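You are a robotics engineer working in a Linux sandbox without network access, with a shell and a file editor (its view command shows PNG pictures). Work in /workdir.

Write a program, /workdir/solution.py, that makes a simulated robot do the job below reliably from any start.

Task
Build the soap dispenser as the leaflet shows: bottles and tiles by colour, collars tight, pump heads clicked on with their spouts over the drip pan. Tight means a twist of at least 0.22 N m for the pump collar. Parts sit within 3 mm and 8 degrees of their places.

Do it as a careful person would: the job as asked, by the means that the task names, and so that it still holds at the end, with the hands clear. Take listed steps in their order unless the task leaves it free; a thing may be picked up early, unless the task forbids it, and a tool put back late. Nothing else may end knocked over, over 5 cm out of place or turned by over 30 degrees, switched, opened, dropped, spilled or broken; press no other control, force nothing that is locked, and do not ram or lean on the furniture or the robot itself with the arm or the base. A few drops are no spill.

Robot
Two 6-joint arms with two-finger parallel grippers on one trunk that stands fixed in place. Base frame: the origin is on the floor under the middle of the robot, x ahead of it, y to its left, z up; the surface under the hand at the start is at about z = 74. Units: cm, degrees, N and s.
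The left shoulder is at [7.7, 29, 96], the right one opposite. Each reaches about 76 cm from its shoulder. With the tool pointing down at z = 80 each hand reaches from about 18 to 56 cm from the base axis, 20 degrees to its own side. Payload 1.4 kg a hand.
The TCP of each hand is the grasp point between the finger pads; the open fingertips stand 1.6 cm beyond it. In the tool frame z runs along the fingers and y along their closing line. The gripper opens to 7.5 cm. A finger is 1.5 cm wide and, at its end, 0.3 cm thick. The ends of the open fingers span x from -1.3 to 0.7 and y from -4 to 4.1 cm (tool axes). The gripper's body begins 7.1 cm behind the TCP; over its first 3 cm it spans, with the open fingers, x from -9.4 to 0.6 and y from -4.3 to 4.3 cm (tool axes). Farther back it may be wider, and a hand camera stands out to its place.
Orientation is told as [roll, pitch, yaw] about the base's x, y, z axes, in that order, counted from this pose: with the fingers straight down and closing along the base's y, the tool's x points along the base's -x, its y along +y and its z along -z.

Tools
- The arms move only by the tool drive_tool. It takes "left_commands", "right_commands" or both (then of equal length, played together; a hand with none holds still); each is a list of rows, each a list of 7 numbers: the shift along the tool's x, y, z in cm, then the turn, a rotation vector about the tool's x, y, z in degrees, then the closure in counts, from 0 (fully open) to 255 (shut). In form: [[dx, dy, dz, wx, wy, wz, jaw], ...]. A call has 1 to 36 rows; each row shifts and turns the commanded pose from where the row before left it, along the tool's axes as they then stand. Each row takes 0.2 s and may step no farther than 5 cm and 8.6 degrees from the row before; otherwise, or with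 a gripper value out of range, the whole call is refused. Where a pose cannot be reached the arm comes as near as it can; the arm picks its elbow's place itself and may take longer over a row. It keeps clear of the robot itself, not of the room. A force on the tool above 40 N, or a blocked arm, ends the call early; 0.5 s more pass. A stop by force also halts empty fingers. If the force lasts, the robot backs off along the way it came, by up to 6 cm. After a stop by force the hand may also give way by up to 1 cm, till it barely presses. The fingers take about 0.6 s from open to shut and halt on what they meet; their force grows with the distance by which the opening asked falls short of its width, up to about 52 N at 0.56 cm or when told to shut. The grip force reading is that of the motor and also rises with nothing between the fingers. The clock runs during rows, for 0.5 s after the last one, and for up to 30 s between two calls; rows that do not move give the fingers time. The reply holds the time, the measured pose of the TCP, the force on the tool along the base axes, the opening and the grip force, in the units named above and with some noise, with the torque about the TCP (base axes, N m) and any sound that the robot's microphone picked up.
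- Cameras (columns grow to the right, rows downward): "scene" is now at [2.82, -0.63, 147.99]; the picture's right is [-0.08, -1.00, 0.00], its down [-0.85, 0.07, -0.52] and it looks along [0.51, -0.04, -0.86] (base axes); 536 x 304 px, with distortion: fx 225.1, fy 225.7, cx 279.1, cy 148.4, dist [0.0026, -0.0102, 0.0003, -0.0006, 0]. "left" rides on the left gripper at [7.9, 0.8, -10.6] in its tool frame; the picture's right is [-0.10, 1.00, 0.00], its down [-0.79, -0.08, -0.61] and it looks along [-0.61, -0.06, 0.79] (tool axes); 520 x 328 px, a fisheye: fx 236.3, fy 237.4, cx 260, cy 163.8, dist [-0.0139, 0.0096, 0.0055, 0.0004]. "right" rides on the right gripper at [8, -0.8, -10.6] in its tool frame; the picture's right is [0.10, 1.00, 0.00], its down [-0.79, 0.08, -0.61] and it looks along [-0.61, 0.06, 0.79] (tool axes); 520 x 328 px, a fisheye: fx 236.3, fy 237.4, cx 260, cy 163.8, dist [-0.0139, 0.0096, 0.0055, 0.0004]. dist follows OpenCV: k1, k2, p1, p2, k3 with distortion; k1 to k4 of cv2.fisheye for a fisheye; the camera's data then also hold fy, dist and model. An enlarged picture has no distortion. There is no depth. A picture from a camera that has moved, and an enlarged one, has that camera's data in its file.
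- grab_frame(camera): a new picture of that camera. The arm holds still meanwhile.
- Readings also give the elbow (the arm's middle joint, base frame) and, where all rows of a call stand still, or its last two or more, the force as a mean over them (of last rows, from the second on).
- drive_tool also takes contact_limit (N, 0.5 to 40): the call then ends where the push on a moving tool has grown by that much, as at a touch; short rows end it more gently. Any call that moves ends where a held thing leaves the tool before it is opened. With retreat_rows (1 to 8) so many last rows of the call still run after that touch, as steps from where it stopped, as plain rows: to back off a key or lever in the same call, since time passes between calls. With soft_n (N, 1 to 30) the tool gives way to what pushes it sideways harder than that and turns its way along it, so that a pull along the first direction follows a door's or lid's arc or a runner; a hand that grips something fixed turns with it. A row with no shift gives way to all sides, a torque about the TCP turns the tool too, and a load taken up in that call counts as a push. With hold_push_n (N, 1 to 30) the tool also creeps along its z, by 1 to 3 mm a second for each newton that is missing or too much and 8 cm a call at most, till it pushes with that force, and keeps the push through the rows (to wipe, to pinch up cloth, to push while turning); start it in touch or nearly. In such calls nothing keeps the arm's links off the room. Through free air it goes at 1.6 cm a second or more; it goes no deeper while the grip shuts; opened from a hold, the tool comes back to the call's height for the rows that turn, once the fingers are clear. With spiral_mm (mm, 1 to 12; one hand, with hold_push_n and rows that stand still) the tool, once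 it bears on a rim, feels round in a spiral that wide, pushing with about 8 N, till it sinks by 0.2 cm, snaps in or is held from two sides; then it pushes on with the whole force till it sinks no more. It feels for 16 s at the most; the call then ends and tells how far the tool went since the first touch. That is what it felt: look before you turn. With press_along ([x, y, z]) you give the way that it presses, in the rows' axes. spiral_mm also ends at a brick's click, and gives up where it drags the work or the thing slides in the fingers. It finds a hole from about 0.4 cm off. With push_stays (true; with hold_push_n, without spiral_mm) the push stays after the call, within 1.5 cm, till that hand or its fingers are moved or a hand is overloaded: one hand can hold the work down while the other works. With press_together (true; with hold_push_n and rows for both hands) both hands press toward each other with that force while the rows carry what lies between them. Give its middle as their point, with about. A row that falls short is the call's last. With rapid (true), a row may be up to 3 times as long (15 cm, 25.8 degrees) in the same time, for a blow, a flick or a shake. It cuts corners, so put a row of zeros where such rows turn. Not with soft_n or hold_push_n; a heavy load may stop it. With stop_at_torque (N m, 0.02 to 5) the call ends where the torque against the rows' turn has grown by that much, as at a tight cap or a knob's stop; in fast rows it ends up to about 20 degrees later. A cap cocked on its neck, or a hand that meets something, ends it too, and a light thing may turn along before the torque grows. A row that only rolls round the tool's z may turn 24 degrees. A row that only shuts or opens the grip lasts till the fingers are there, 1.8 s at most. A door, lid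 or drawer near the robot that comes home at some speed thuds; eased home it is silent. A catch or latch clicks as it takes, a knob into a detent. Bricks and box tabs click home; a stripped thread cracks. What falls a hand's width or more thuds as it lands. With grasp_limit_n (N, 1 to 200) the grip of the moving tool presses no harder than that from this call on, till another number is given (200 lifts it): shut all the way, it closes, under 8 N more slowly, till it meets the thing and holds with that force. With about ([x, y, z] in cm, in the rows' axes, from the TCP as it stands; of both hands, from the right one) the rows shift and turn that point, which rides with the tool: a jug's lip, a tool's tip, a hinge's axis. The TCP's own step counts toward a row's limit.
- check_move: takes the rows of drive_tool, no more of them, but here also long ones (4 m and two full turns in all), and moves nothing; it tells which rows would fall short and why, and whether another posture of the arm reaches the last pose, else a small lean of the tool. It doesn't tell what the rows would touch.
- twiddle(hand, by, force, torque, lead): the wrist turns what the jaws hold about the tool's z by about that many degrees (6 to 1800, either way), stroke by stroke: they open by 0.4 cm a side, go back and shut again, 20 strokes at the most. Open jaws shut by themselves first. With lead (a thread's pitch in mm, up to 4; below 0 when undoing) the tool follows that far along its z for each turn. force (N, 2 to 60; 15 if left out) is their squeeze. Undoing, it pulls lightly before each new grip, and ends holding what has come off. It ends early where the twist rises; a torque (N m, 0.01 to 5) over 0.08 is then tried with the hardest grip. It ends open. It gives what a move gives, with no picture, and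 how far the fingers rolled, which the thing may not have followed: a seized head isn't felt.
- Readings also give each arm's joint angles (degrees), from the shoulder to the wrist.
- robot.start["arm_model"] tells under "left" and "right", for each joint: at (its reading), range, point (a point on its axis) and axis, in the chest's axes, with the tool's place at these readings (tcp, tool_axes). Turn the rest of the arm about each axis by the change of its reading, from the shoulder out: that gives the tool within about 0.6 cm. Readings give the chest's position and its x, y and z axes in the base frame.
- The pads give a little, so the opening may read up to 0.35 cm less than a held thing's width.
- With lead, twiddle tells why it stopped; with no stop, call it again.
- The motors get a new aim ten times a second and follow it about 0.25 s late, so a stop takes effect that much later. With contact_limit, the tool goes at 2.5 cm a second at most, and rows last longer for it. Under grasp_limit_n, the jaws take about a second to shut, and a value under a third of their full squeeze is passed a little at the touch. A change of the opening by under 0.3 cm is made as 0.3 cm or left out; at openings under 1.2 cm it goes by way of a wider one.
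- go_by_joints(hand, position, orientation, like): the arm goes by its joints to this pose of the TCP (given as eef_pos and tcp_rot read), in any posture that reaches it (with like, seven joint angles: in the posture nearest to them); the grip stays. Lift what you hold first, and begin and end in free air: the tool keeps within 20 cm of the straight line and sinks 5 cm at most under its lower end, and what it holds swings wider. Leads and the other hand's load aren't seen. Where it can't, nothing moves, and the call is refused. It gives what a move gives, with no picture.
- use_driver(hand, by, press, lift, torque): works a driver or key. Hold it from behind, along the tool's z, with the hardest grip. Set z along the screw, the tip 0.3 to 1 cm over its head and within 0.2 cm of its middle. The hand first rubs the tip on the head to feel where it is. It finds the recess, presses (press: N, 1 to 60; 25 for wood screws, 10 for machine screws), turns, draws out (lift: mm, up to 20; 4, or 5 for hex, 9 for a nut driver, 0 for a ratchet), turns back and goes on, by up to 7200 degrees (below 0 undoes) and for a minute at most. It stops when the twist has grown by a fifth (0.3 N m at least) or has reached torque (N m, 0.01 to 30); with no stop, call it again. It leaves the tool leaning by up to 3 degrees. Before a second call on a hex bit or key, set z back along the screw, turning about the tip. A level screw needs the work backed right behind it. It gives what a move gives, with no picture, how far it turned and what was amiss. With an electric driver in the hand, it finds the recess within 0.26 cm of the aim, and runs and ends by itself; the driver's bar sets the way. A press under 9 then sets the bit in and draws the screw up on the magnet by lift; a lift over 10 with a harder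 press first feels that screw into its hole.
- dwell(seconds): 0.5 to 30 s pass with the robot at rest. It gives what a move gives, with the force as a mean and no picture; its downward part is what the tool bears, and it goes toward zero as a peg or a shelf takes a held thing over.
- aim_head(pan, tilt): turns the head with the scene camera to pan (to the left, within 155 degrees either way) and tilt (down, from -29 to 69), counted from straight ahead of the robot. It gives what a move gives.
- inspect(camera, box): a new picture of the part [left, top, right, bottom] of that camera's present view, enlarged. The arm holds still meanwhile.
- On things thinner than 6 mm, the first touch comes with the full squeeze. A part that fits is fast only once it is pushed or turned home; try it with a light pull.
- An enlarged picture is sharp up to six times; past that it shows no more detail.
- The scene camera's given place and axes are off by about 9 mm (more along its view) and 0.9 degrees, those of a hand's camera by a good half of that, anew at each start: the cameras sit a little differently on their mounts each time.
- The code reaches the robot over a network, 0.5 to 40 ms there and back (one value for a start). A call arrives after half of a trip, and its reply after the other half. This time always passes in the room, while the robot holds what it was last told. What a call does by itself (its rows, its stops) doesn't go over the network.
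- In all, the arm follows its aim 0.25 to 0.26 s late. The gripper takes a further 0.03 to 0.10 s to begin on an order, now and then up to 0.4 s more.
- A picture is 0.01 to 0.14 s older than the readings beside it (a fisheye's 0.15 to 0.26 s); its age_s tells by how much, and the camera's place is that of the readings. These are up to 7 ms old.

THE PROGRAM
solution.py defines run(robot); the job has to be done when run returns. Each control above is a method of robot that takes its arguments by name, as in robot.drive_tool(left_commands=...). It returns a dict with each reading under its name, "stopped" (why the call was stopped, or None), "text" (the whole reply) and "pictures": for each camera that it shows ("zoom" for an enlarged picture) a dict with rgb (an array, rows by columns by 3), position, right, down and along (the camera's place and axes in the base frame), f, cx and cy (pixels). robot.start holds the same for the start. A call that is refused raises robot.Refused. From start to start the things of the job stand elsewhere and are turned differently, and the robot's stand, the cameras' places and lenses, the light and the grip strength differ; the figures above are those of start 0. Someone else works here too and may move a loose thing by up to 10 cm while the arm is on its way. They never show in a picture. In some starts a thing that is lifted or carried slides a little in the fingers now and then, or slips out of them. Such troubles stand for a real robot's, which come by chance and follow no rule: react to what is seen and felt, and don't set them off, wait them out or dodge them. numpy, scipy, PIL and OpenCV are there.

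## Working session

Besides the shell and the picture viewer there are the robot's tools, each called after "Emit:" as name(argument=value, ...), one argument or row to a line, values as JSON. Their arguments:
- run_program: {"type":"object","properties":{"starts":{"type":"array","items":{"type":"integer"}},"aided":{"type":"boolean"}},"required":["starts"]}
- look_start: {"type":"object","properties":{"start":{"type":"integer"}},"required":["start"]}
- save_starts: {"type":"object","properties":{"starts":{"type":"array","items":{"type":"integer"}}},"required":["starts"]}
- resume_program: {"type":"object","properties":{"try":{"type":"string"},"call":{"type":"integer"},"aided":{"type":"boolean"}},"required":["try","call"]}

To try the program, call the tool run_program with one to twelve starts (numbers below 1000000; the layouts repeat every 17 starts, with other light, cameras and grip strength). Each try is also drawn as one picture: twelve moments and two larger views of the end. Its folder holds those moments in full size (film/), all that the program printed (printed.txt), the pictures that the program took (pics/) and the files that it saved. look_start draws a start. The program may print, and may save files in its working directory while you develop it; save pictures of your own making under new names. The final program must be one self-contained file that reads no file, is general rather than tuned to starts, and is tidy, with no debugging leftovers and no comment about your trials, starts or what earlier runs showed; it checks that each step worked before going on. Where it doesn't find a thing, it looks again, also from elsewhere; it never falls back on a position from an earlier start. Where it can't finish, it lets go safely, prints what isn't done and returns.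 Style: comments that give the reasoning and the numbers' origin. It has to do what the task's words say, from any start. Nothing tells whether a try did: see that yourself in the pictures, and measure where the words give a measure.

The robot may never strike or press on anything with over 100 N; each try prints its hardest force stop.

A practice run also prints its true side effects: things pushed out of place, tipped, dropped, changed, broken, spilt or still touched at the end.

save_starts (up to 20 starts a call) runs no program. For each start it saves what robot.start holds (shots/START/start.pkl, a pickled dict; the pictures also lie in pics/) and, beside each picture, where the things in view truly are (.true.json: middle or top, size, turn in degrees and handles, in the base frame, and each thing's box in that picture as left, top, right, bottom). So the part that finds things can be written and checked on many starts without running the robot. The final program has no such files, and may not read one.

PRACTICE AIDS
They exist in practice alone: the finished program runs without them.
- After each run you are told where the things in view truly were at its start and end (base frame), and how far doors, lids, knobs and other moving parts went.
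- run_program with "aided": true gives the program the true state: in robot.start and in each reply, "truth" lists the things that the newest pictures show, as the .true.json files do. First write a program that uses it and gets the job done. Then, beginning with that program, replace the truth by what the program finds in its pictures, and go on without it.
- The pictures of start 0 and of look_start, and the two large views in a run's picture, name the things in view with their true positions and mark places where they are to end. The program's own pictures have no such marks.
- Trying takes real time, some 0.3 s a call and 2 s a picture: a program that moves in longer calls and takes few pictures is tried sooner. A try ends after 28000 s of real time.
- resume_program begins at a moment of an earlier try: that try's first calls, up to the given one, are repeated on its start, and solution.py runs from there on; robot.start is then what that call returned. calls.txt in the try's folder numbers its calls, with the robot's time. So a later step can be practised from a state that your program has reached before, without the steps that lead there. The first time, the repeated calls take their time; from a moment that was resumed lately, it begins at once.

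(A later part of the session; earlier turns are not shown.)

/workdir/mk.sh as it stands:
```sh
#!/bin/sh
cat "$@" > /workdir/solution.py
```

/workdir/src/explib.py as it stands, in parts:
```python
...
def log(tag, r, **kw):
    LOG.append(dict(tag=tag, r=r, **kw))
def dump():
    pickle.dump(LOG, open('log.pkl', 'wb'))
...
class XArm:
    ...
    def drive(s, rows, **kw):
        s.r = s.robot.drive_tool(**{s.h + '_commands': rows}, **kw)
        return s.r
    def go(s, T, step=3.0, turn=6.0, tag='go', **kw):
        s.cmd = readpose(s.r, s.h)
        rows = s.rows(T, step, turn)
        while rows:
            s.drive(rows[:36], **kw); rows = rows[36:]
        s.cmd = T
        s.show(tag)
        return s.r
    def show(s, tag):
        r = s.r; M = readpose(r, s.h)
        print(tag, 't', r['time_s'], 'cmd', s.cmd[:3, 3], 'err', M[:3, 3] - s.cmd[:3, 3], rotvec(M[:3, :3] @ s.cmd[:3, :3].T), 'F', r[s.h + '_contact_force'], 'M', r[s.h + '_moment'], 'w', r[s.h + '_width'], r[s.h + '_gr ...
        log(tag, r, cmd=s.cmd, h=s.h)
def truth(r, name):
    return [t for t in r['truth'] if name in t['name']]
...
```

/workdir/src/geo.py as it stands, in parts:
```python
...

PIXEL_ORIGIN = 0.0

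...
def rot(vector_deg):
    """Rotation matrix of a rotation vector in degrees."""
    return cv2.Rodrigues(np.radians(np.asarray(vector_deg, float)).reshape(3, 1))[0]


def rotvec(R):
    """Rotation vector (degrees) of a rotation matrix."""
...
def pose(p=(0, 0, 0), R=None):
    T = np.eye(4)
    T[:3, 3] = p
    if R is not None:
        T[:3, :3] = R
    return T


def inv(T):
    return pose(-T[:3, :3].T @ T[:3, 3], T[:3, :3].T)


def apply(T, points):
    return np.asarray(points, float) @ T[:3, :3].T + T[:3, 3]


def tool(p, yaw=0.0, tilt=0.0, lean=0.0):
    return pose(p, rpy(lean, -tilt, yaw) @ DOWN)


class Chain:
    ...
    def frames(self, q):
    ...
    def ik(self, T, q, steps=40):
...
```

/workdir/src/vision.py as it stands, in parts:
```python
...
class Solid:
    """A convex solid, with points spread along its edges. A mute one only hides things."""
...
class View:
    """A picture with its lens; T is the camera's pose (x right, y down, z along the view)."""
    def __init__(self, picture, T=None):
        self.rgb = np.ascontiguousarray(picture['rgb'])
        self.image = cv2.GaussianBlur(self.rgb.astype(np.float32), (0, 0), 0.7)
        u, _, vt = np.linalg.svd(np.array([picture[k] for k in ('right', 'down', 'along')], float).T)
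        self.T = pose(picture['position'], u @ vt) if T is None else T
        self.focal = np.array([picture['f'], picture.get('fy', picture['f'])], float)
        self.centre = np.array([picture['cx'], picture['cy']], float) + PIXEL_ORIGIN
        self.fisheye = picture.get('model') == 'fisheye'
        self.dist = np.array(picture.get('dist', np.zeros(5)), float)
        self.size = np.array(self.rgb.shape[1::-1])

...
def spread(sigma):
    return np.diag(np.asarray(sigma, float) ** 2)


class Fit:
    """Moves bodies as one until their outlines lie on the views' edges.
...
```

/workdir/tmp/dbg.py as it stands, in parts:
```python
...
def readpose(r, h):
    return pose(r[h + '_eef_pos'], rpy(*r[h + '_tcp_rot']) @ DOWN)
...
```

Emit:
run_program(
  starts=[5,6,9],
  aided=true,
)

```text
start 5: the program ran to its end; ended at 164 s after 196 calls; force stops 0; side effects: none; picture: runs/005_start5/film.png
truly, at the start (base frame, cm): green refill bottle middle [59.3, 26.0, 80.2], turned -69.0 degrees; green name tile middle [42.5, 17.4, 76.4], turned -90.0 degrees; pump insert middle [55.5, -20.5, 82.1], turned -90.0 degrees; pink refill bottle middle [51.7, 17.5, 80.2], turned -20.0 degrees; pink name tile middle [42.5, 33.0, 76.4], turned -90.0 degrees; pump insert middle [55.5, -26.0, 82.1], turned -90.0 degrees; orange refill bottle middle [53.3, 36.1, 80.2], turned 101.0 degrees; orange name tile middle [42.5, 25.2, 76.4], turned -90.0 degrees; pump insert middle [55.5, -31.5, 82.1], turned -90.0 degrees; black yoke middle [38.0, 0.0, 76.2], turned -90.0 degrees; steel drip pan middle [35.4, 22.6, 75.6], turned -114.0 degrees; pump collar middle [49.5, -15.5, 75.9], turned -81.0 degrees; pump head middle [35.2, -19.9, 75.8], turned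 171.0 degrees; pump collar middle [47.1, -25.6, 75.9], turned -135.0 degrees; pump head middle [35.9, -26.0, 75.8], turned -90.0 degrees; pump collar middle [46.0, -33.0, 75.9], turned -90.0 degrees
truly, at the end (base frame, cm): green refill bottle middle [59.3, 26.0, 80.2], turned -69.0 degrees; green name tile middle [42.5, 17.4, 76.4], turned -90.0 degrees; pump insert middle [55.5, -20.5, 82.1], turned -90.0 degrees; pink refill bottle middle [51.7, 17.5, 80.2], turned -20.0 degrees; pink name tile middle [42.5, 33.0, 76.4], turned -90.0 degrees; pump insert middle [55.5, -26.0, 82.1], turned -90.0 degrees; orange refill bottle middle [53.3, 36.1, 80.2], turned 101.0 degrees; orange name tile middle [42.5, 25.2, 76.4], turned -90.0 degrees; pump insert middle [55.5, -31.5, 82.1], turned -90.0 degrees; black yoke middle [38.0, 0.0, 76.2], turned -90.0 degrees; steel drip pan middle [35.4, 22.6, 75.6], turned -114.0 degrees; pump collar middle [49.5, -15.5, 75.9], turned -81.0 degrees; pump head middle [35.2, -19.9, 75.8], turned 171.0 degrees; pump collar middle [47.1, -25.6, 75.9], turned -135.0 degrees; pump head middle [35.9, -26.0, 75.8], turned -90.0 degrees; pump collar middle [46.0, -33.0, 75.9], turned -90.0 degrees
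 0.6 ] [ 0.93 -1.47 -1.26] F [-3.9, -1.9, 1.5] M [0.03, -0.08, -0.07] w 7.49 0.1 None
go t 142.4 cmd [51.43 -7.2  93.76] err [ 0.11  0.01 -0.43] [0.05 0.19 0.59] F [-0.9, 0.2, -1.5] M [-0.02, -0.05, 0.01] w 7.49 0.1 None
go t 143.2 cmd [50.56 -8.16 94.52] err [-0.17  0.05  0.06] [-0.13  0.48 -0.2 ] F [9.4, 2.8, 2.3] M [-0.03, -0.01, 0.02] w 7.49 0.1 None
go t 144.1 cmd [51.43 -7.2  93.76] err [-0.   -0.06  0.18] [ 0.12 -0.38 -0.51] F [-11.4, -5.1, -3.6] M [0.04, -0.03, -0.01] w 7.49 0.0 None
go t 145.0 cmd [ 50.29 -11.52  95.02] err [-0.01 -0.08 -0.1 ] [-0.54  0.06  0.22] F [11.4, 3.0, 3.0] M [-0.08, 0.04, -0.06] w 7.49 0.0 None
go t 146.8 cmd [42.84 -5.1  94.77] err [ 0.02  0.02 -0.05] [ 0.14  0.22 -0.16] F [-0.2, -0.6, -0.8] M [0.02, 0.01, 0.01] w 7.49 0.1 None
go t 149.2 cmd [39.24 -4.5  93.89] err [-0.05 -0.03  0.09] [-0.05  0.09  0.64] F [4.6, 3.2, 0.6] M [-0.01, 0.04, 0.07] w 7.49 0.1 None
go t 150.8 cmd [39.68 -5.29 91.58] err [0.06 0.03 0.09] [ 0.1  -0.47 -0.52] F [-4.8, -4.2, -1.8] M [0.07, 0.0, -0.03] w 7.49 0.1 None
go t 151.6 cmd [40.17 -3.98 92.11] err [-0.1  -0.02 -0.05] [ 0.03  0.36 -0.23] F [-5.4, -2.6, -0.4] M [0.01, -0.07, -0.03] w 7.49 0.0 None
go t 152.4 cmd [39.68 -5.29 91.58] err [-0.03 -0.03 -0.09] [0.23 0.19 0.44] F [4.9, 5.2, 1.1] M [-0.04, 0.05, 0.02] w 7.49 0.1 None
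go t 153.2 cmd [39.19 -6.61 91.05] err [ 0.06  0.04 -0.03] [-0.3  -0.01  0.19] F [5.5, 2.3, -0.1] M [-0.01, 0.07, 0.02] w 7.49 0.1 None
go t 153.9 cmd [39.68 -5.29 91.58] err [0.03 0.02 0.15] [ 0.17 -0.41 -0.28] F [-0.2, 0.5, 0.5] M [-0.04, -0.05, 0.05] w 7.49 0.1 None
go t 156.2 cmd [ 40. -20.  98.] err [ 0.12 -0.02 -0.09] [-0.   0.2  0.1] F [6.0, 1.7, 2.2] M [-0.03, 0.08, -0.04] w 7.49 0.1 None
jaw t 157.2 cmd [ 40. -20.  98.] err [ 0.09 -0.02 -0.1 ] [-0.   0.2  0.1] F [2.2, 0.6, 0.6] M [-0.01, 0.01, 0.03] w 7.49 0.0 None
jaw t 158.3 cmd [ 40. -20.  98.] err [ 0.1  -0.02 -0.05] [-0.   0.2  0.1] F [-0.8, 0.4, 0.5] M [-0.02, -0.01, -0.02] w 5.11 0.0 None
jaw t 159.5 cmd [ 40. -20.  98.] err [ 0.1  -0.01 -0.05] [-0.   0.2  0.1] F [1.4, 0.5, 0.5] M [-0.02, 0.01, -0.02] w 2.81 0.1 None
jaw t 160.7 cmd [ 40. -20.  98.] err [ 0.1   0.   -0.05] [-0.   0.2  0.1] F [-0.4, 0.2, 0.1] M [0.03, -0.01, 0.01] w 1.01 0.1 None
jaw t 161.9 cmd [ 40. -20.  98.] err [ 0.1   0.   -0.05] [-0.   0.2  0.1] F [0.8, 0.3, 0.1] M [0.03, -0.02, 0.02] w 0.0 39.4 None
go t 164.4 cmd [ 30. -46. 100.] err [ 0.01 -0.03 -0.06] [ 0.2 -0.3 -0.4] F [2.3, -0.5, 1.5] M [0.04, -0.05, -0.04] w 7.49 0.0 None

start 6: the program ran to its end; ended at 163 s after 196 calls; force stops 0; side effects: none; picture: runs/005_start6/film.png
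truly, at the start (base frame, cm): green refill bottle middle [59.6, 25.9, 80.2], turned -124.0 degrees; green name tile middle [42.5, 17.4, 76.4], turned -90.0 degrees; pump insert middle [55.5, -20.5, 82.1], turned -90.0 degrees; pink refill bottle middle [59.5, 16.2, 80.2], turned 23.0 degrees; pink name tile middle [42.5, 33.0, 76.4], turned -90.0 degrees; pump insert middle [55.5, -26.0, 82.1], turned -90.0 degrees; orange refill bottle middle [48.8, 32.0, 80.2], turned -35.0 degrees; orange name tile middle [42.5, 25.2, 76.4], turned -90.0 degrees; pump insert middle [55.5, -31.5, 82.1], turned -90.0 degrees; black yoke middle [38.0, 0.0, 76.2], turned -90.0 degrees; steel drip pan middle [34.0, 25.0, 75.6], turned -90.0 degrees; pump collar middle [43.8, -21.7, 75.9], turned 101.0 degrees; pump head middle [34.0, -20.8, 75.8], turned -99.0 degrees; pump collar middle [46.6, -27.4, 75.9], turned -100.0 degrees; pump head middle [28.3, -26.9, 75.8], turned -70.0 degrees; pump collar middle [41.1, -33.5, 75.9], turned -42.0 degrees
truly, at the end (base frame, cm): green refill bottle middle [59.6, 25.9, 80.2], turned -124.0 degrees; green name tile middle [42.5, 17.4, 76.4], turned -90.0 degrees; pump insert middle [55.5, -20.5, 82.1], turned -90.0 degrees; pink refill bottle middle [59.5, 16.2, 80.2], turned 23.0 degrees; pink name tile middle [42.5, 33.0, 76.4], turned -90.0 degrees; pump insert middle [55.5, -26.0, 82.1], turned -90.0 degrees; orange refill bottle middle [48.8, 32.0, 80.2], turned -35.0 degrees; orange name tile middle [42.5, 25.2, 76.4], turned -90.0 degrees; pump insert middle [55.5, -31.5, 82.1], turned -90.0 degrees; black yoke middle [38.0, 0.0, 76.2], turned -90.0 degrees; steel drip pan middle [34.0, 25.0, 75.6], turned -90.0 degrees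; pump collar middle [43.8, -21.7, 75.9], turned 101.0 degrees; pump head middle [34.0, -20.8, 75.8], turned -99.0 degrees; pump collar middle [46.6, -27.4, 75.9], turned -100.0 degrees; pump head middle [28.3, -26.9, 75.8], turned -70.0 degrees; pump collar middle [41.1, -33.5, 75.9], turned -42.0 degrees
5] [-0.63 -0.31  0.01] F [-2.7, -2.7, -1.8] M [0.04, -0.04, 0.0] w 7.49 0.1 None
go t 139.7 cmd [40.02 -6.49 95.79] err [ 0.24 -0.    0.11] [ 0.65 -0.41  0.19] F [-5.8, -4.9, -3.6] M [0.0, -0.06, -0.09] w 7.49 0.1 None
go t 140.4 cmd [39.62 -5.36 94.87] err [-0.19 -0.01 -0.01] [0.06 0.21 0.3 ] F [-4.8, -4.6, -2.3] M [0.05, -0.02, 0.05] w 7.49 0.1 None
go t 141.1 cmd [40.02 -6.49 95.79] err [-0.04  0.04 -0.08] [-0.64  0.26 -0.34] F [6.4, 6.9, 2.2] M [-0.09, 0.06, -0.06] w 7.49 0.0 None
go t 143.7 cmd [ 40.69 -13.66  92.49] err [0.13 0.02 0.  ] [ 0.06 -0.11 -0.11] F [2.4, 2.1, 1.1] M [-0.09, 0.03, -0.08] w 7.49 0.1 None
go t 145.9 cmd [42.58 -3.02 94.19] err [-0.07  0.05  0.2 ] [0.4  0.02 0.38] F [-7.4, -6.3, -1.4] M [-0.01, -0.09, 0.04] w 7.49 0.0 None
go t 147.2 cmd [ 38.33 -13.39  94.02] err [-0.04 -0.03 -0.21] [-0.46  0.2  -0.32] F [4.9, 3.3, 0.3] M [-0.06, 0.05, -0.05] w 7.49 0.0 None
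go t 149.3 cmd [46.31  5.52 91.33] err [-0.04 -0.05  0.19] [ 0.43 -0.14  0.16] F [-8.6, -7.3, -1.9] M [0.05, -0.03, 0.01] w 7.49 0.1 None
go t 150.1 cmd [44.98  5.94 91.91] err [ 0.04 -0.03  0.06] [-0.22  0.05  0.33] F [7.2, 6.1, 1.2] M [0.01, -0.03, 0.03] w 7.49 0.2 None
go t 150.8 cmd [46.31  5.52 91.33] err [-0.04  0.08  0.18] [ 0.3  -0.39 -0.36] F [-5.2, -4.2, -1.3] M [-0.03, -0.02, -0.01] w 7.49 0.0 None
go t 151.5 cmd [47.63  5.11 90.76] err [0.03 0.04 0.04] [-0.15 -0.15 -0.34] F [-4.1, -2.8, -0.3] M [0.01, -0.04, -0.08] w 7.49 0.1 None
go t 152.3 cmd [46.31  5.52 91.33] err [ 0.02  0.02 -0.15] [-0.31  0.58  0.37] F [-6.6, -5.8, -2.1] M [0.01, -0.09, 0.01] w 7.49 0.1 None
go t 155.0 cmd [ 40. -20.  98.] err [-0.07 -0.05 -0.25] [ 0.47 -0.    0.07] F [3.1, 0.6, 0.9] M [-0.04, 0.01, 0.05] w 7.49 0.0 None
jaw t 155.9 cmd [ 40. -20.  98.] err [-0.07 -0.05 -0.26] [ 0.47 -0.    0.07] F [3.6, 1.5, 1.1] M [0.02, 0.0, 0.04] w 7.49 0.0 None
jaw t 157.1 cmd [ 40. -20.  98.] err [-0.17 -0.14 -0.3 ] [ 0.47 -0.    0.07] F [3.4, 2.1, 1.7] M [0.02, 0.0, -0.01] w 5.09 0.1 None
jaw t 158.2 cmd [ 40. -20.  98.] err [-0.17 -0.14 -0.31] [0.47 0.1  0.07] F [-0.2, 1.1, 0.5] M [-0.03, 0.0, 0.02] w 2.82 0.1 None
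jaw t 159.2 cmd [ 40. -20.  98.] err [-0.17 -0.13 -0.31] [0.47 0.1  0.07] F [0.2, 0.2, 0.8] M [0.05, 0.01, 0.01] w 0.99 0.0 None
jaw t 160.4 cmd [ 40. -20.  98.] err [-0.17 -0.13 -0.31] [0.47 0.1  0.07] F [0.5, 0.2, -0.1] M [-0.03, 0.0, 0.0] w 0.0 44.4 None
go t 163.0 cmd [ 30. -46. 100.] err [0.09 0.1  0.07] [-0.3 -0.4 -0.2] F [-4.8, 3.3, -4.0] M [0.06, -0.05, -0.09] w 7.49 0.1 None

start 9: the program ran to its end; ended at 172 s after 196 calls; force stops 0; side effects: none; picture: runs/005_start9/film.png
truly, at the start (base frame, cm): green refill bottle middle [43.1, 30.7, 80.2], turned -98.0 degrees; green name tile middle [37.5, 22.4, 76.4], turned -90.0 degrees; pump insert middle [50.5, -15.5, 82.1], turned -90.0 degrees; pink refill bottle middle [44.2, 23.5, 80.2], turned 37.0 degrees; pink name tile middle [37.5, 38.0, 76.4], turned -90.0 degrees; pump insert middle [50.5, -21.0, 82.1], turned -90.0 degrees; orange refill bottle middle [52.8, 37.7, 80.2], turned -55.0 degrees; orange name tile middle [37.5, 30.2, 76.4], turned -90.0 degrees; pump insert middle [50.5, -26.5, 82.1], turned -90.0 degrees; black yoke middle [33.0, 5.0, 76.2], turned -90.0 degrees; steel drip pan middle [29.0, 30.0, 75.6], turned -90.0 degrees; pump collar middle [41.0, -14.0, 75.9], turned -90.0 degrees; pump head middle [30.0, -12.0, 75.8], turned -79.0 degrees; pump collar middle [41.0, -21.0, 75.9], turned -90.0 degrees; pump head middle [34.7, -21.6, 75.8], turned -169.0 degrees; pump collar middle [39.2, -33.0, 75.9], turned -92.0 degrees
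truly, at the end (base frame, cm): green refill bottle middle [43.1, 30.7, 80.2], turned -98.0 degrees; green name tile middle [37.5, 22.4, 76.4], turned -90.0 degrees; pump insert middle [50.5, -15.5, 82.1], turned -90.0 degrees; pink refill bottle middle [44.2, 23.5, 80.2], turned 37.0 degrees; pink name tile middle [37.5, 38.0, 76.4], turned -90.0 degrees; pump insert middle [50.5, -21.0, 82.1], turned -90.0 degrees; orange refill bottle middle [52.8, 37.7, 80.2], turned -55.0 degrees; orange name tile middle [37.5, 30.2, 76.4], turned -90.0 degrees; pump insert middle [50.5, -26.5, 82.1], turned -90.0 degrees; black yoke middle [33.0, 5.0, 76.2], turned -90.0 degrees; steel drip pan middle [29.0, 30.0, 75.6], turned -90.0 degrees; pump collar middle [41.0, -14.0, 75.9], turned -90.0 degrees; pump head middle [30.0, -12.0, 75.8], turned -79.0 degrees; pump collar middle [41.0, -21.0, 75.9], turned -90.0 degrees; pump head middle [34.7, -21.6, 75.8], turned -169.0 degrees; pump collar middle [39.2, -33.0, 75.9], turned -92.0 degrees
1] [-0.01 -0.08 -0.18] F [4.1, 4.8, 1.3] M [0.01, 0.04, 0.04] w 7.5 0.0 None
go t 148.6 cmd [33.35 -0.31 92.62] err [-0.05 -0.04  0.09] [-0.24 -0.31 -0.37] F [-3.6, -4.0, -1.0] M [0.06, -0.07, -0.08] w 7.5 0.0 None
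go t 149.4 cmd [34.81 -0.05 92.43] err [-0.   -0.02 -0.07] [0.27 0.12 0.34] F [-3.3, -4.3, -1.5] M [-0.01, -0.03, -0.07] w 7.5 0.1 None
go t 150.1 cmd [33.35 -0.31 92.62] err [0.1  0.08 0.01] [-0.34  0.18 -0.07] F [1.9, 0.4, -0.1] M [0.05, -0.02, 0.03] w 7.5 0.1 None
go t 153.0 cmd [33.04 12.6  94.01] err [-0.11 -0.07  0.07] [ 0.41 -0.11 -0.3 ] F [-3.7, -6.8, -2.1] M [0.05, -0.06, -0.06] w 7.5 0.0 None
go t 155.0 cmd [43.62 -4.13 93.53] err [ 0.07  0.15 -0.03] [-0.33  0.21  0.38] F [8.5, 5.1, 2.4] M [-0.09, 0.06, -0.02] w 7.5 0.0 None
go t 156.7 cmd [40.96 -2.84 93.25] err [ 0.06  0.01 -0.  ] [ 0.15 -0.32  0.31] F [-5.7, -4.7, -1.9] M [0.08, -0.02, 0.05] w 7.5 0.0 None
go t 158.5 cmd [35.83  3.02 92.38] err [ 0.02 -0.08 -0.04] [-0.14  0.   -0.67] F [0.2, 0.3, 1.4] M [-0.05, 0.04, -0.05] w 7.5 0.1 None
go t 159.2 cmd [35.34  3.96 91.32] err [ 0.03 -0.01  0.09] [0.35 0.16 0.31] F [-5.3, -6.5, -1.5] M [0.02, 0.02, 0.06] w 7.5 0.1 None
go t 159.9 cmd [35.83  3.02 92.38] err [-0.1   0.08 -0.14] [-0.52  0.18 -0.1 ] F [4.4, 4.4, 1.0] M [-0.06, 0.03, -0.02] w 7.5 0.2 None
go t 160.7 cmd [36.32  2.08 93.45] err [-0.02 -0.11  0.06] [ 0.03 -0.31 -0.13] F [3.3, 5.2, 1.8] M [-0.05, 0.02, -0.03] w 7.5 0.2 None
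go t 161.4 cmd [35.83  3.02 92.38] err [-0.    0.06  0.18] [ 0.77 -0.13  0.4 ] F [-3.9, -5.7, -1.7] M [0.04, 0.01, 0.02] w 7.5 0.0 None
go t 163.7 cmd [ 40. -20.  98.] err [-0.06  0.13 -0.03] [-0.66  0.3  -0.14] F [-3.0, -1.1, -3.6] M [0.03, 0.01, 0.07] w 7.5 0.1 None
jaw t 164.7 cmd [ 40. -20.  98.] err [0.02 0.17 0.02] [-0.56  0.1  -0.1 ] F [-1.6, -1.3, -1.8] M [-0.02, -0.01, 0.01] w 7.5 0.0 None
jaw t 165.8 cmd [ 40. -20.  98.] err [-0.01  0.18  0.09] [-0.56  0.1  -0.1 ] F [0.8, 0.9, 1.1] M [0.0, -0.06, -0.02] w 5.1 0.1 None
jaw t 166.9 cmd [ 40. -20.  98.] err [-0.07  0.16  0.03] [-0.56  0.1  -0.1 ] F [3.6, 0.7, 1.3] M [-0.02, 0.0, 0.03] w 2.81 0.0 None
jaw t 168.1 cmd [ 40. -20.  98.] err [-0.07  0.16  0.02] [-0.56  0.2  -0.1 ] F [1.0, -0.3, -0.2] M [0.03, -0.01, 0.02] w 1.0 0.0 None
jaw t 169.2 cmd [ 40. -20.  98.] err [-0.06  0.16  0.08] [-0.56  0.1  -0.1 ] F [-1.6, -1.1, -0.6] M [-0.01, -0.02, -0.02] w 0.0 45.5 None
go t 171.8 cmd [ 30. -46. 100.] err [ 0.06  0.11 -0.01] [-0.  -0.2 -0.1] F [-3.2, 2.2, -2.7] M [0.0, -0.06, -0.03] w 7.48 0.0 None
```

```bash
ls /workdir/runs
```

```text
002_start0
003_start10
004_start10
005_start5
005_start6
005_start9
```

```bash
cd /workdir; sed -i 's/^PIXEL_ORIGIN = 0.0//' src/geo.py; python3 - <<'E'
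s=open('/workdir/src/vision.py').read()
s=s.replace("""np.array([picture['cx'], picture['cy']], float) + PIXEL_ORIGIN""","""np.array([picture['cx'], picture['cy']], float) - 0.5  # to pixel middles""")
open('/workdir/src/vision.py','w').write(s)
E
cat > src/model.py <<'E'


# ----------------------------------------------------------------------------
# The kit's shapes (cm), measured in enlarged pictures from many sides
# ----------------------------------------------------------------------------

def block(lo, hi, paint, **more):
    return Solid([(x, y, z) for x in (lo[0], hi[0]) for y in (lo[1], hi[1]) for z in (lo[2], hi[2])],
                 paint, **more)


def lathe(profile, paint, at=(0, 0), sides=36, **more):
    """An upright round solid through the given (radius, height) pairs."""
    turns = np.arange(sides) * 2 * np.pi / sides
    return Solid([(at[0] + r * math.cos(t), at[1] + r * math.sin(t), z) for r, z in profile for t in turns],
                 paint, **more)


def rod(a, b, radius, paint):
    """A round bar between two points of the x-z plane."""
    a, b = np.array(a, float), np.array(b, float)
    up = np.cross((b - a) / np.linalg.norm(b - a), [0, 1, 0])
    return Solid([p + radius * (math.cos(t) * up + [0, math.sin(t), 0])
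                  for p in (a, b) for t in np.arange(16) * np.pi / 8], paint)


def rounded(lo, hi, radius, paint):
    """A block with rounded edges."""
    q = np.radians([0, 30, 60, 90])
    octant = [(math.cos(a) * math.cos(b), math.sin(a) * math.cos(b), math.sin(b)) for a in q for b in q[:3]]
    middle, half = (np.array(hi) + lo) / 2, (np.array(hi) - lo) / 2
    return Solid([middle + np.array([i, j, k]) * (half - radius + radius * np.array(d))
                  for d in octant + [(0, 0, 1)] for i in (-1, 1) for j in (-1, 1) for k in (-1, 1)], paint)


def fence(x, y, half_x, half_y, wall, height, lead):
    """Four dark walls on the base round a rectangle, with a lead-in along their inner top edge."""
    top = BASE_TOP + height
    section = [(0, BASE_TOP), (wall, BASE_TOP), (wall, top), (lead, top), (0, top - 2 * lead)]
    walls = []
    for s in (-1, 1):
        walls.append([(x + s * (half_x + d), y + e * (half_y + wall), z) for d, z in section for e in (-1, 1)])
        walls.append([(x + e * (half_x + wall), y + s * (half_y + d), z) for d, z in section for e in (-1, 1)])
    return [Solid(corners, 'dark') for corners in walls]


# The kit's frame: origin on the mat under the middle socket, x to the back, y to the left.
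COLOURS = ('green', 'pink', 'orange')
BASE_TOP, PITCH, SLOT_X, PAN_X, POST_Y = 1.5, 6.6, -3.8, -7.1, 10.4
SOCKET_Y = (PITCH, 0.0, -PITCH)
MAT_THICKNESS, MAT_LO, MAT_HI = 0.9, (-24.7, -38.7), (7.7, 38.2)
SHOULDER, BOTTLE_TOP = 8.0, 10.6
RACK_AT, RACK_TOP, RACK_PITCH = (3.0, -26.0), 10.6, 5.5

BASE = [rounded((-9.7, -11.62, 0), (3.35, 11.62, BASE_TOP), 0.33, 'marble'),
        *fence(PAN_X, 0, 1.68, 9.08, 0.3, 0.38, 0.1),
        *(wall for y in SOCKET_Y for wall in fence(0, y, 2.35, 2.35, 0.4, 1.4, 0.125)),
        *(wall for y in SOCKET_Y for wall in fence(SLOT_X, y, 0.3, 2.25, 0.3, 0.8, 0.1)),
        *(lathe([(0.39, BASE_TOP), (0.39, 10.55), (0.24, 10.7)], 'chrome', (0, y), 20)
          for y in (POST_Y, -POST_Y))]
MAT = [block((*MAT_LO, -MAT_THICKNESS), (*MAT_HI, 0), 'mat', spacing=0.6),
       block((-26, -62, -3), (35, 62, -MAT_THICKNESS), 'table', mute=True, spacing=50)]
RACK = [block((-1.55, -9, RACK_TOP - 0.6), (1.55, 9, RACK_TOP), 'wood'),
        *(block((-1.55, y - 0.39, 0), (1.55, y + 0.39, RACK_TOP - 0.6), 'wood') for y in (8.61, -8.61))]
TILE_STAND = [block((x - 0.2, -1.5, 0), (x + 0.2, 1.5, 0.7), 'wood') for x in (-0.6, 0.6)]

# Each part's frame has its origin under its middle and stands as the part does when built in.
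# The insert's origin is under its flange; the head's is under its hub, the spout along -x.
DOT = {c: [lathe([(1.2, 0), (1.2, 0.01)], c)] for c in COLOURS}
TILE = {c: [block((-0.25, -2.2, 0), (0.25, 2.2, 3), c, spacing=0.12)] for c in COLOURS}
BOTTLE = {c: [rounded((-2.29, -2.29, 0), (2.29, 2.29, SHOULDER), 0.45, c),
              lathe([(1.2, SHOULDER), (1.2, BOTTLE_TOP)], c, spacing=0.12)] for c in COLOURS}
PAN = [block((-1.6, -9, 0), (1.6, 9, 1.5), 'steel')]
YOKE = [block((-2.1, -11.4, 0), (2.1, 11.4, 0.8), 'dark')]
INSERT = [lathe([(0.08, -9.85), (0.21, -9.55), (0.21, -3.75)], 'white', sides=16),
          lathe([(0.21, -3.75), (0.75, -2.8), (0.75, 0)], 'white', spacing=0.12),
          lathe([(1.17, 0), (1.17, 0.2)], 'white'),
          lathe([(0.6, 0.2), (0.6, 1.6)], 'white', spacing=0.1),
          lathe([(0.35, 1.6), (0.35, 2.95), (0.27, 3.05)], 'white', sides=20, spacing=0.1)]
COLLAR = [lathe([(1.645, 0), (1.645, 1.95), (1.62, 2)], 'chrome', sides=64, spacing=0.12),
          lathe([(0.66, 2), (0.66, 2.01)], 'other')]
HEAD = [lathe([(1.15, 0), (1.15, 1.7), (1.0, 1.85)], 'dark', sides=48, spacing=0.12),
        rod((-1, 0, 1.3), (-4.52, 0, 1.3), 0.285, 'dark'),
        rod((-4.52, 0, 1.3), (-5.18, 0, 0.81), 0.285, 'dark')]
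E
cat > tmp/load.py <<'E'
import os; os.environ['OMP_NUM_THREADS']='1'
for f in ('src/geo.py','src/vision.py','src/model.py','tmp/dbg.py','tmp/ba.py'): exec(open(f).read())
def fingers0(w=7.5):
    return [Solid([(x,s*(w/2+y),z) for x,y,z in [(0.9,-0.2,1.9),(-0.9,-0.2,1.9),(0.9,0.6,1.9),(-0.9,0.6,1.9),(1,-0.2,-7),(-8,-0.2,-7),(1,3.3,-7),(-8,3.3,-7)]],'dark',mute=True) for s in(-1,1)]+[block((-9,-5,-10),(0.8,5,-6.8),'dark',mute=True)]
def truth_scene(truth):
    Y=[t for t in truth if 'yoke' in t['name']][0]['centre']
    K=pose((Y[0]+14.5,Y[1],74.9))
    B=[(BASE,K),(MAT,K),(RACK,K@pose((*RACK_AT,0)))]+[(DOT[c],K@pose((0,y,BASE_TOP))) for c,y in zip(COLOURS,SOCKET_Y)]
    for t in truth:
        n=t['name'];c=n.split()[0];x,y,z=t['centre'];R=rot([0,0,t['yaw']+90]); T=pose((x,y,t['foot_top_z'][0]),R)
        if t['tilt']>3: continue
        if 'bottle' in n: B.append((BOTTLE[c],T))
        elif 'tile' in n: B+= [(TILE[c],T),(TILE_STAND,T)]
        elif 'yoke' in n: B.append((YOKE,pose((x,y,75.7),R)))
        elif 'pan' in n: B.append((PAN,T))
        elif 'insert' in n: B.append((INSERT,pose((x,y,74.9+RACK_TOP))))
        elif 'collar' in n: B.append((COLLAR,T))
        elif 'head' in n: B.append((HEAD,T@pose((2.1,0,0))))
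    return K,B
E
cat > tmp/t5.py <<'E'
exec(open('tmp/load.py').read())
F=fingers0(); out={}
for st in sys.argv[1:]:
    L=pickle.load(open(f'runs/005_start{st}/log.pkl','rb')); start=L[0]['r']
    K,B=truth_scene(start['truth']); rows=[]; prev=None; last=None
    for l in L:
        if l['tag']=='go': prev=last; last=l['r']
        if l['tag']=='hand':
            h=l['cam']; v=View(l['r']['pictures'][h]); T=readpose(last,h)
            fit=Fit([v],B,[(F,T)],T,spread([.6,.6,.6,3,3,3]))
            rows.append(dict(h=h,q=np.array(last[h+'_joint angles'])[[0,1,3,4,5,6]],qprev=np.array(prev[h+'_joint angles'])[[0,1,3,4,5,6]],T=T,C=v.T,Ct=inv(fit.motion)@v.T,cov=fit.cov,support=fit.support,count=fit.count,F=last[h+'_contact_force']))
    print(st,[round(r['support'],2) for r in rows][::3], np.sqrt(np.diag(rows[5]['cov'])))
    pickle.dump((start,rows),open(f'tmp/cal{st}.pkl','wb'))
E
python3 tmp/t5.py 5 6 & python3 tmp/t5.py 9; wait
cat > tmp/t6.py <<'E'
exec(open('tmp/load.py').read())
start,rows=pickle.load(open('tmp/cal5.pkl','rb'))
ch=Chain(start['arm_model']['left'],pose(start['chest position'],np.array(start['chest axes']).T))
for r in rows[:20]:
    Tt=r['Ct']@inv(r['C'])@r['T']
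    q,_=ch.ik(r['T'],r['q']); qt,_=ch.ik(Tt,q)
    print(r['q'],'read-model',(q-r['q']).round(1),'dq',(qt-q).round(1),'dp',(Tt-r['T'])[:3,3], np.sign(r['q']-r['qprev']).astype(int))
E
python3 tmp/t6.py
```

```text
9 [np.float64(0.82), np.float64(0.93), np.float64(0.89), np.float64(0.87), np.float64(0.88), np.float64(0.92), np.float64(0.9), np.float64(0.93), np.float64(0.89), np.float64(0.93), np.float64(0.89), np.float64(0.95), np.float64(0.94), np.float64(0.92), np.float64(0.96), np.float64(0.92), np.float64(0.91), np.float64(0.93), np.float64(0.91), np.float64(0.97), np.float64(0.93), np.float64(0.91), np.float64(0.92), np.float64(0.96)] [0.04 0.04 0.03 0.1  0.1  0.07]
5 [np.float64(0.89), np.float64(0.91), np.float64(0.93), np.float64(0.88), np.float64(0.87), np.float64(0.89), np.float64(0.92), np.float64(0.9), np.float64(0.93), np.float64(0.9), np.float64(0.9), np.float64(0.93), np.float64(0.91), np.float64(0.9), np.float64(0.84), np.float64(0.88), np.float64(0.92), np.float64(0.87), np.float64(0.89), np.float64(0.89), np.float64(0.94), np.float64(0.87), np.float64(0.88), np.float64(0.9)] [0.04 0.04 0.03 0.1  0.14 0.07]
6 [np.float64(0.9), np.float64(0.93), np.float64(0.89), np.float64(0.91), np.float64(0.93), np.float64(0.87), np.float64(0.93), np.float64(0.92), np.float64(0.92), np.float64(0.92), np.float64(0.93), np.float64(0.88), np.float64(0.63), np.float64(0.88), np.float64(0.92), np.float64(0.88), np.float64(0.94), np.float64(0.91), np.float64(0.92), np.float64(0.89), np.float64(0.92), np.float64(0.88), np.float64(0.92), np.float64(0.89)] [0.04 0.04 0.03 0.1  0.11 0.07]
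[ 27.7  49.   49.8  61.4  91.3 -12. ] read-model [-0.  -0.1  0.2 -0.1 -0.   0. ] dq [ 0.5 -2.8  4.2 -3.1  1.5  0.5] dp [-0.12 -0.04  0.54] [ 1  1 -1  0 -1 -1]
[ 37.   20.7  92.4  39.8  73.8 -29.4] read-model [ 0.1 -0.1  0.   0.   0.1  0.1] dq [ 0.3 -0.9  1.  -2.1  1.8  0.7] dp [ 0.48 -0.05  0.35] [ 1 -1  1 -1 -1 -1]
[29.9 33.7 73.1 66.1 87.9 19.3] read-model [ 0.  -0.1  0.2 -0.1 -0.1  0. ] dq [ 0.7 -2.5  3.4 -3.2  0.7 -0.6] dp [-0.13 -0.19  0.18] [-1  1 -1  1  1  1]
[37.2 44.9 55.2 58.5 81.9 -4.5] read-model [-0.  -0.1  0.2 -0.2 -0.1 -0. ] dq [ 0.3 -2.1  3.3 -2.6  1.7  0.8] dp [0.   0.15 0.24] [ 1  1 -1 -1 -1 -1]
[37.1 45.3 55.  58.  81.2 -4.4] read-model [ 0.   0.  -0.   0.   0.1  0. ] dq [ 0.1 -2.   3.4 -3.1  0.9  0.2] dp [0.16 0.07 0.15] [ 1 -1  0  1  1 -1]
[37.2 44.3 55.9 57.6 81.5 -5.3] read-model [ 0.  -0.   0.1 -0.1 -0.   0.1] dq [ 1.1 -2.1  2.8 -2.7  1.7  0.2] dp [-0.19 -0.43  0.46] [-1  1 -1  1 -1  1]
[ 36.5  36.6  72.5  32.7  84.  -13.3] read-model [ 0.  -0.   0.1 -0.1  0.   0. ] dq [ 0.8 -1.7  2.  -1.3  1.3  0.4] dp [-0.49 -0.17  0.54] [-1 -1  1 -1  1 -1]
[ 27.1  30.2  80.1  35.1  81.7 -20.8] read-model [-0.1 -0.1  0.1 -0.1 -0.   0. ] dq [ 0.8 -2.1  2.8 -2.9  1.3  0.2] dp [-0.2  -0.25  0.54] [-1 -1  1  1 -1 -1]
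[ 36.1  34.3  80.1  31.3  70.4 -22.8] read-model [ 0.1 -0.1  0.1 -0.   0.1  0.1] dq [ 0.2 -2.3  2.7 -2.4  2.   0.1] dp [0.11 0.34 0.64] [ 1  1  0 -1 -1 -1]
[30.1 35.5 71.9 67.5 86.9 34.3] read-model [-0.  -0.   0.1  0.  -0.   0. ] dq [ 0.7 -2.9  4.3 -4.2  0.6 -0.8] dp [-0.15 -0.19  0.06] [-1  1 -1  1  1  1]
[29.8 35.9 71.6 67.8 86.4 34.2] read-model [-0.1 -0.1  0.1  0.  -0.   0. ] dq [-0.  -2.3  3.5 -3.   0.5 -0.2] dp [-0.06  0.24 -0.03] [ 1 -1  1 -1  1  1]
[30.1 35.3 71.9 67.4 87.3 34.8] read-model [ 0.  -0.1  0.2 -0.  -0.   0. ] dq [ 0.8 -2.6  3.9 -3.8  1.   0.4] dp [-0.17 -0.29  0.06] [-1  1 -1  1 -1 -1]
[ 25.   56.5  37.2  72.4  64.5 -50.1] read-model [ 0.  -0.   0.   0.1  0.  -0. ] dq [ 0.5 -4.1  6.9 -5.5  1.1  0.3] dp [ 0.07 -0.23  0.36] [-1  1 -1  1 -1 -1]
[44.4 26.7 84.2 36.5 89.9  5.7] read-model [ 0.  -0.1  0.  -0.  -0.   0.1] dq [ 0.7 -1.5  1.8 -1.9  0.9 -0.5] dp [-0.19 -0.2   0.45] [ 1 -1  1 -1  1  1]
[ 18.7  22.5  91.6  33.1  72.3 -24.9] read-model [-0.  -0.   0.1 -0.1  0.1  0.1] dq [ 0.6 -2.4  2.5 -2.4  1.4  0.2] dp [-0.17 -0.04  0.7 ] [-1 -1  1 -1 -1 -1]
[ 34.4  15.5 105.2  21.8  75.6 -24.6] read-model [-0.  -0.1  0.1 -0.1  0.   0.1] dq [ 0.4 -1.9  1.7 -1.9  1.2  0. ] dp [-0.01  0.07  0.71] [ 1 -1  1 -1  1  1]
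[ 34.7  15.9 104.2  22.6  76.4 -24.1] read-model [-0.  -0.1  0.1  0.   0.   0.1] dq [ 1.3 -2.   1.6 -1.8  2.1  0. ] dp [-0.28 -0.31  0.8 ] [-1  1  1 -1 -1  1]
[ 34.3  16.  104.8  21.7  75.7 -23.5] read-model [ 0.1 -0.1  0.1 -0.1  0.   0.1] dq [ 0.2 -1.8  2.  -2.4  1.   0.2] dp [0.06 0.1  0.53] [ 1 -1 -1  1  1  0]
[ 45.9  32.2  71.4  48.2 104.   11. ] read-model [-0.  -0.1  0.2 -0.1 -0.  -0. ] dq [ 0.6 -2.7  3.9 -3.4  0.6 -0.4] dp [-0.38 -0.11  0.44] [ 1  1 -1  1  1  1]
[ 36.6  24.   85.6  56.3 112.5  48.7] read-model [ 0.1 -0.   0.1  0.   0.   0. ] dq [ 1.2 -2.5  3.1 -2.7  0.6 -0.2] dp [-0.54 -0.46  0.33] [-1 -1  1  1  1  1]
```

```bash
cd /workdir; cat > tmp/t7.py <<'E'
exec(open('tmp/load.py').read())
from scipy.optimize import least_squares
def levers(ch,q):
    F,P,A=ch.frames(q); c=apply(F,[-4.4,0,-12])
    return np.array([np.cross(A[j],(c if j>=3 else P[3]*0.5+c*0.5)-P[j])[2] for j in range(6)])/np.array([30,30,25,10,10,5])
for st in (5,6,9):
  start,rows=pickle.load(open(f'tmp/cal{st}.pkl','rb'))
  for h in('left','right'):
    ch=Chain(start['arm_model'][h],pose(start['chest position'],np.array(start['chest axes']).T))
    R=[r for r in rows if r['h']==h and r['support']>0.75]
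    A=[];b=[]
    for r in R:
        Tt=r['Ct']@inv(r['C'])@r['T']; q,_=ch.ik(r['T'],r['q']); F,P,Ax=ch.frames(q)
        J=np.vstack([np.radians(np.cross(Ax,F[:3,3]-P)).T,Ax.T]); Rm=F[:3,:3]
        X=np.zeros((6,6));X[:3,:3]=Rm;X[3:,3:]=Rm
        e=np.r_[Tt[:3,3]-r['T'][:3,3],rotvec(Tt[:3,:3]@r['T'][:3,:3].T)]
        s=np.clip((r['q']-r['qprev'])/0.7,-1,1)
        A.append(dict(off=J,mount=X,grav=J*levers(ch,q),play=J*s,world=np.eye(6)));b.append(e)
    b=np.array(b); W=np.array([1,1,1,.3,.3,.3])
    print(st,h,'raw',b.mean(0),b.std(0))
    for keys in (['mount'],['mount','off'],['mount','off','play'],['mount','off','play','grav'],['mount','off','play','grav','world']):
        M=np.array([np.hstack([a[k] for k in keys]) for a in A]); n=M.shape[2]
        Mw=(M*W[:,None]).reshape(-1,n); bw=(b*W).ravel()
        x=np.linalg.solve(Mw.T@Mw+0.001*np.eye(n),Mw.T@bw); res=b-M@x
        print('   ',keys[-1],'res',res.std(0), *([ '\n        '+'\n        '.join(k+str(x[6*i:6*i+6]) for i,k in enumerate(keys))] if len(keys)==4 else []))
E
python3 tmp/t7.py
```

```text
5 left raw [-0.14 -0.15  0.35 -0.36 -2.19 -0.01] [0.22 0.21 0.21 0.35 0.35 0.62]
    mount res [0.26 0.2  0.22 1.07 0.49 0.57]
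    off res [0.16 0.22 0.18 0.39 0.31 0.56]
    play res [0.14 0.18 0.16 0.36 0.27 0.33]
    grav res [0.13 0.16 0.12 0.39 0.22 0.29] 
        mount[ 0.05  0.28  0.05 -0.49 -0.26 -0.15]
        off[ 0.76 -4.04  4.17 -2.67  0.56  0.13]
        play[-0.21 -0.13 -0.2  -0.15 -0.15 -0.31]
        grav[ 0.   -1.55  1.76 -1.09 -4.85  0.02]
    world res [0.1  0.11 0.1  0.25 0.21 0.3 ]
5 right raw [-0.28  0.71 -0.24 -0.78 -1.77  2.  ] [0.2  0.11 0.14 0.42 0.58 0.34]
    mount res [0.16 0.1  0.12 0.43 0.28 0.28]
    off res [0.1  0.11 0.12 0.26 0.28 0.28]
    play res [0.08 0.09 0.12 0.24 0.25 0.16]
    grav res [0.08 0.09 0.1  0.18 0.22 0.15] 
        mount[-0.03  0.57  0.48  0.61 -0.5  -1.14]
        off[ 0.44 -1.77  2.31 -0.99  0.24 -1.09]
        play[-0.12 -0.11 -0.1  -0.14 -0.11 -0.2 ]
        grav[ 0.   -0.88  1.65 -1.15 -2.37 -0.  ]
    world res [0.08 0.06 0.1  0.16 0.21 0.17]
6 left raw [ 0.09  0.59 -0.8  -0.2   3.28  1.13] [0.27 0.31 0.18 0.55 0.43 0.68]
    mount res [0.47 0.3  0.18 1.4  0.44 0.64]
    off res [0.12 0.25 0.13 0.29 0.39 0.62]
    play res [0.12 0.14 0.12 0.24 0.29 0.34]
    grav res [0.11 0.14 0.11 0.23 0.27 0.34] 
        mount[-0.53  0.    0.32  0.02 -0.48 -0.35]
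        off[-1.28  1.75 -0.36  2.43 -1.68  0.35]
        play[-0.27 -0.1  -0.14 -0.26 -0.33 -0.5 ]
        grav[ 0.    0.38  0.59 -0.98 -2.73 -0.01]
    world res [0.09 0.11 0.1  0.23 0.27 0.32]
6 right raw [ 0.38 -0.96 -1.01 -3.16  1.55  6.37] [0.48 0.47 0.37 1.64 1.39 0.9 ]
    mount res [0.3  0.47 0.34 1.44 0.78 0.85]
    off res [0.22 0.4  0.28 0.46 0.42 0.85]
    play res [0.18 0.27 0.25 0.38 0.37 0.57]
    grav res [0.19 0.25 0.23 0.38 0.41 0.56] 
        mount[ 0.03 -0.58  0.35 -0.04 -0.81 -3.72]
        off[-0.66  3.35 -5.74  3.41 -0.8  -3.77]
        play[-0.37 -0.26 -0.19 -0.07 -0.44 -0.75]
        grav[ 0.    0.3  -1.99 -1.46 -0.9  -0.04]
    world res [0.15 0.17 0.21 0.32 0.34 0.54]
9 left raw [-0.54  0.02  0.14  1.9  -3.02 -2.94] [0.31 0.36 0.12 0.63 0.65 0.82]
    mount res [0.23 0.12 0.11 1.07 0.56 0.43]
    off res [0.15 0.1  0.11 0.42 0.26 0.43]
    play res [0.12 0.09 0.11 0.39 0.27 0.26]
    grav res [0.12 0.08 0.08 0.37 0.26 0.21] 
        mount[ 0.68 -0.01 -0.17 -0.22 -0.6   1.42]
        off[ 1.31 -1.84  0.79 -1.16  2.12 -1.42]
        play[-0.15 -0.08 -0.07 -0.07 -0.16 -0.24]
        grav[ 0.   -0.84  0.1  -0.55 -3.51  0.03]
    world res [0.07 0.05 0.08 0.21 0.18 0.23]
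9 right raw [ 0.74 -0.28 -0.74 -0.45  2.31 -3.9 ] [0.5  0.36 0.11 0.62 0.67 0.46]
    mount res [0.48 0.26 0.15 0.89 0.66 0.42]
    off res [0.12 0.16 0.09 0.26 0.3  0.36]
    play res [0.12 0.13 0.1  0.26 0.24 0.21]
    grav res [0.11 0.13 0.1  0.26 0.23 0.2 ] 
        mount[-1.07  0.5   0.59 -0.1  -0.29  1.54]
        off[-1.18  0.59  0.44  1.77 -0.42  1.58]
        play[-0.11 -0.02 -0.02 -0.02 -0.15 -0.29]
        grav[ 0.   -0.08  0.63 -1.31 -1.57 -0.01]
    world res [0.07 0.07 0.08 0.18 0.18 0.18]
```

```bash
cd /workdir; sed -i "s/        print(tag, 't', r\['time_s'\]/        say(tag, 't', r['time_s']/" src/explib.py; cat >> src/explib.py <<'E'
def say(*a):
    print(*a, file=open('say.txt', 'a'))
E
cat > tmp/e4.py <<'E'
def run(robot):
    s = robot.start
    log('start', s)
    L, R = XArm(robot, 'left'), XArm(robot, 'right')
    Y = np.array(truth(robot.start, 'yoke')[0]['centre'])
    L.go(tool((30, 45, 100), 0, 0))
    A = R
    T = tool(Y + [9, -2, 14], 20, 35)
    A.go(pose((0,0,6)) @ T); A.go(T)
    def step(d, n=1, tag=''):
        d = np.array(d, float)
        A.drive([[*map(float, T[:3, :3].T @ d / n), 0, 0, 0, 0]] * n); A.cmd = pose(d) @ A.cmd; A.show('go')
        log('hand', robot.grab_frame(camera=A.h), cam=A.h, d=d, n=n)
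    t = np.array([-0.6, 0.8, 0]); r = np.array([0.8, 0.6, 0])
    step([0,0,0])
    for k in (1, -1, 1):
        for i in range(7): step(k * 0.15 * t)
    step(-0.4*t); step([0,0,-2], 2); step([0,0,2], 2); step([0,0,-2], 8); step([0,0,2], 8)
    for n in (1, 5, 15):
        step(2*t, n); step(-2*t, n)
    for k in (1, -1):
        for i in range(4): step(k * 0.15 * r)
    for k in (1, -1):
        for i in range(3): step([0,0,k*0.15])
    dump()
E
./mk.sh src/geo.py src/explib.py tmp/e4.py
cat > tmp/t8.py <<'E'
exec(open('tmp/load.py').read())
F=fingers0()
L=pickle.load(open(sys.argv[1]+'/log.pkl','rb')); start=L[0]['r']
K,B=truth_scene(start['truth']); p0=None; D=np.eye(4)
for l in L:
    if l['tag']=='go': last=l['r']; cmd=l['cmd']
    if l['tag']=='hand':
        h=l['cam']; v=View(l['r']['pictures'][h]); T=readpose(last,h)
        fit=Fit([v],B,[(F,T)],T,spread([.8,.8,.8,4,4,4]))
        Tt=inv(fit.motion)@T
        M=np.array([[-.6,.8,0],[.8,.6,0],[0,0,1]])
        cur=np.array([M@cmd[:3,3],M@T[:3,3],M@Tt[:3,3],rotvec(Tt[:3,:3]@T[:3,:3].T)])
        if p0 is None: p0=cur
        c=cur-p0
        print(l['n'],'cmd',c[0],'read',c[1],'true-read',c[2]-c[1],'rot',c[3].round(1))
E
```

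```text
(no output)
```

Emit:
run_program(
  starts=[6],
  aided=true,
)

```text
start 6: the program ran to its end; ended at 52 s after 97 calls; force stops 0; side effects: none; picture: runs/006_start6/film.png
truly, at the start (base frame, cm): green refill bottle middle [59.6, 25.9, 80.2], turned -124.0 degrees; green name tile middle [42.5, 17.4, 76.4], turned -90.0 degrees; pump insert middle [55.5, -20.5, 82.1], turned -90.0 degrees; pink refill bottle middle [59.5, 16.2, 80.2], turned 23.0 degrees; pink name tile middle [42.5, 33.0, 76.4], turned -90.0 degrees; pump insert middle [55.5, -26.0, 82.1], turned -90.0 degrees; orange refill bottle middle [48.8, 32.0, 80.2], turned -35.0 degrees; orange name tile middle [42.5, 25.2, 76.4], turned -90.0 degrees; pump insert middle [55.5, -31.5, 82.1], turned -90.0 degrees; black yoke middle [38.0, 0.0, 76.2], turned -90.0 degrees; steel drip pan middle [34.0, 25.0, 75.6], turned -90.0 degrees; pump collar middle [43.8, -21.7, 75.9], turned 101.0 degrees; pump head middle [34.0, -20.8, 75.8], turned -99.0 degrees; pump collar middle [46.6, -27.4, 75.9], turned -100.0 degrees; pump head middle [28.3, -26.9, 75.8], turned -70.0 degrees; pump collar middle [41.1, -33.5, 75.9], turned -42.0 degrees
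truly, at the end (base frame, cm): green refill bottle middle [59.6, 25.9, 80.2], turned -124.0 degrees; green name tile middle [42.5, 17.4, 76.4], turned -90.0 degrees; pump insert middle [55.5, -20.5, 82.1], turned -90.0 degrees; pink refill bottle middle [59.5, 16.2, 80.2], turned 23.0 degrees; pink name tile middle [42.5, 33.0, 76.4], turned -90.0 degrees; pump insert middle [55.5, -26.0, 82.1], turned -90.0 degrees; orange refill bottle middle [48.8, 32.0, 80.2], turned -35.0 degrees; orange name tile middle [42.5, 25.2, 76.4], turned -90.0 degrees; pump insert middle [55.5, -31.5, 82.1], turned -90.0 degrees; black yoke middle [38.0, 0.0, 76.2], turned -90.0 degrees; steel drip pan middle [34.0, 25.0, 75.6], turned -90.0 degrees; pump collar middle [43.8, -21.7, 75.9], turned 101.0 degrees; pump head middle [34.0, -20.8, 75.8], turned -99.0 degrees; pump collar middle [46.6, -27.4, 75.9], turned -100.0 degrees; pump head middle [28.3, -26.9, 75.8], turned -70.0 degrees; pump collar middle [41.1, -33.5, 75.9], turned -42.0 degrees
```

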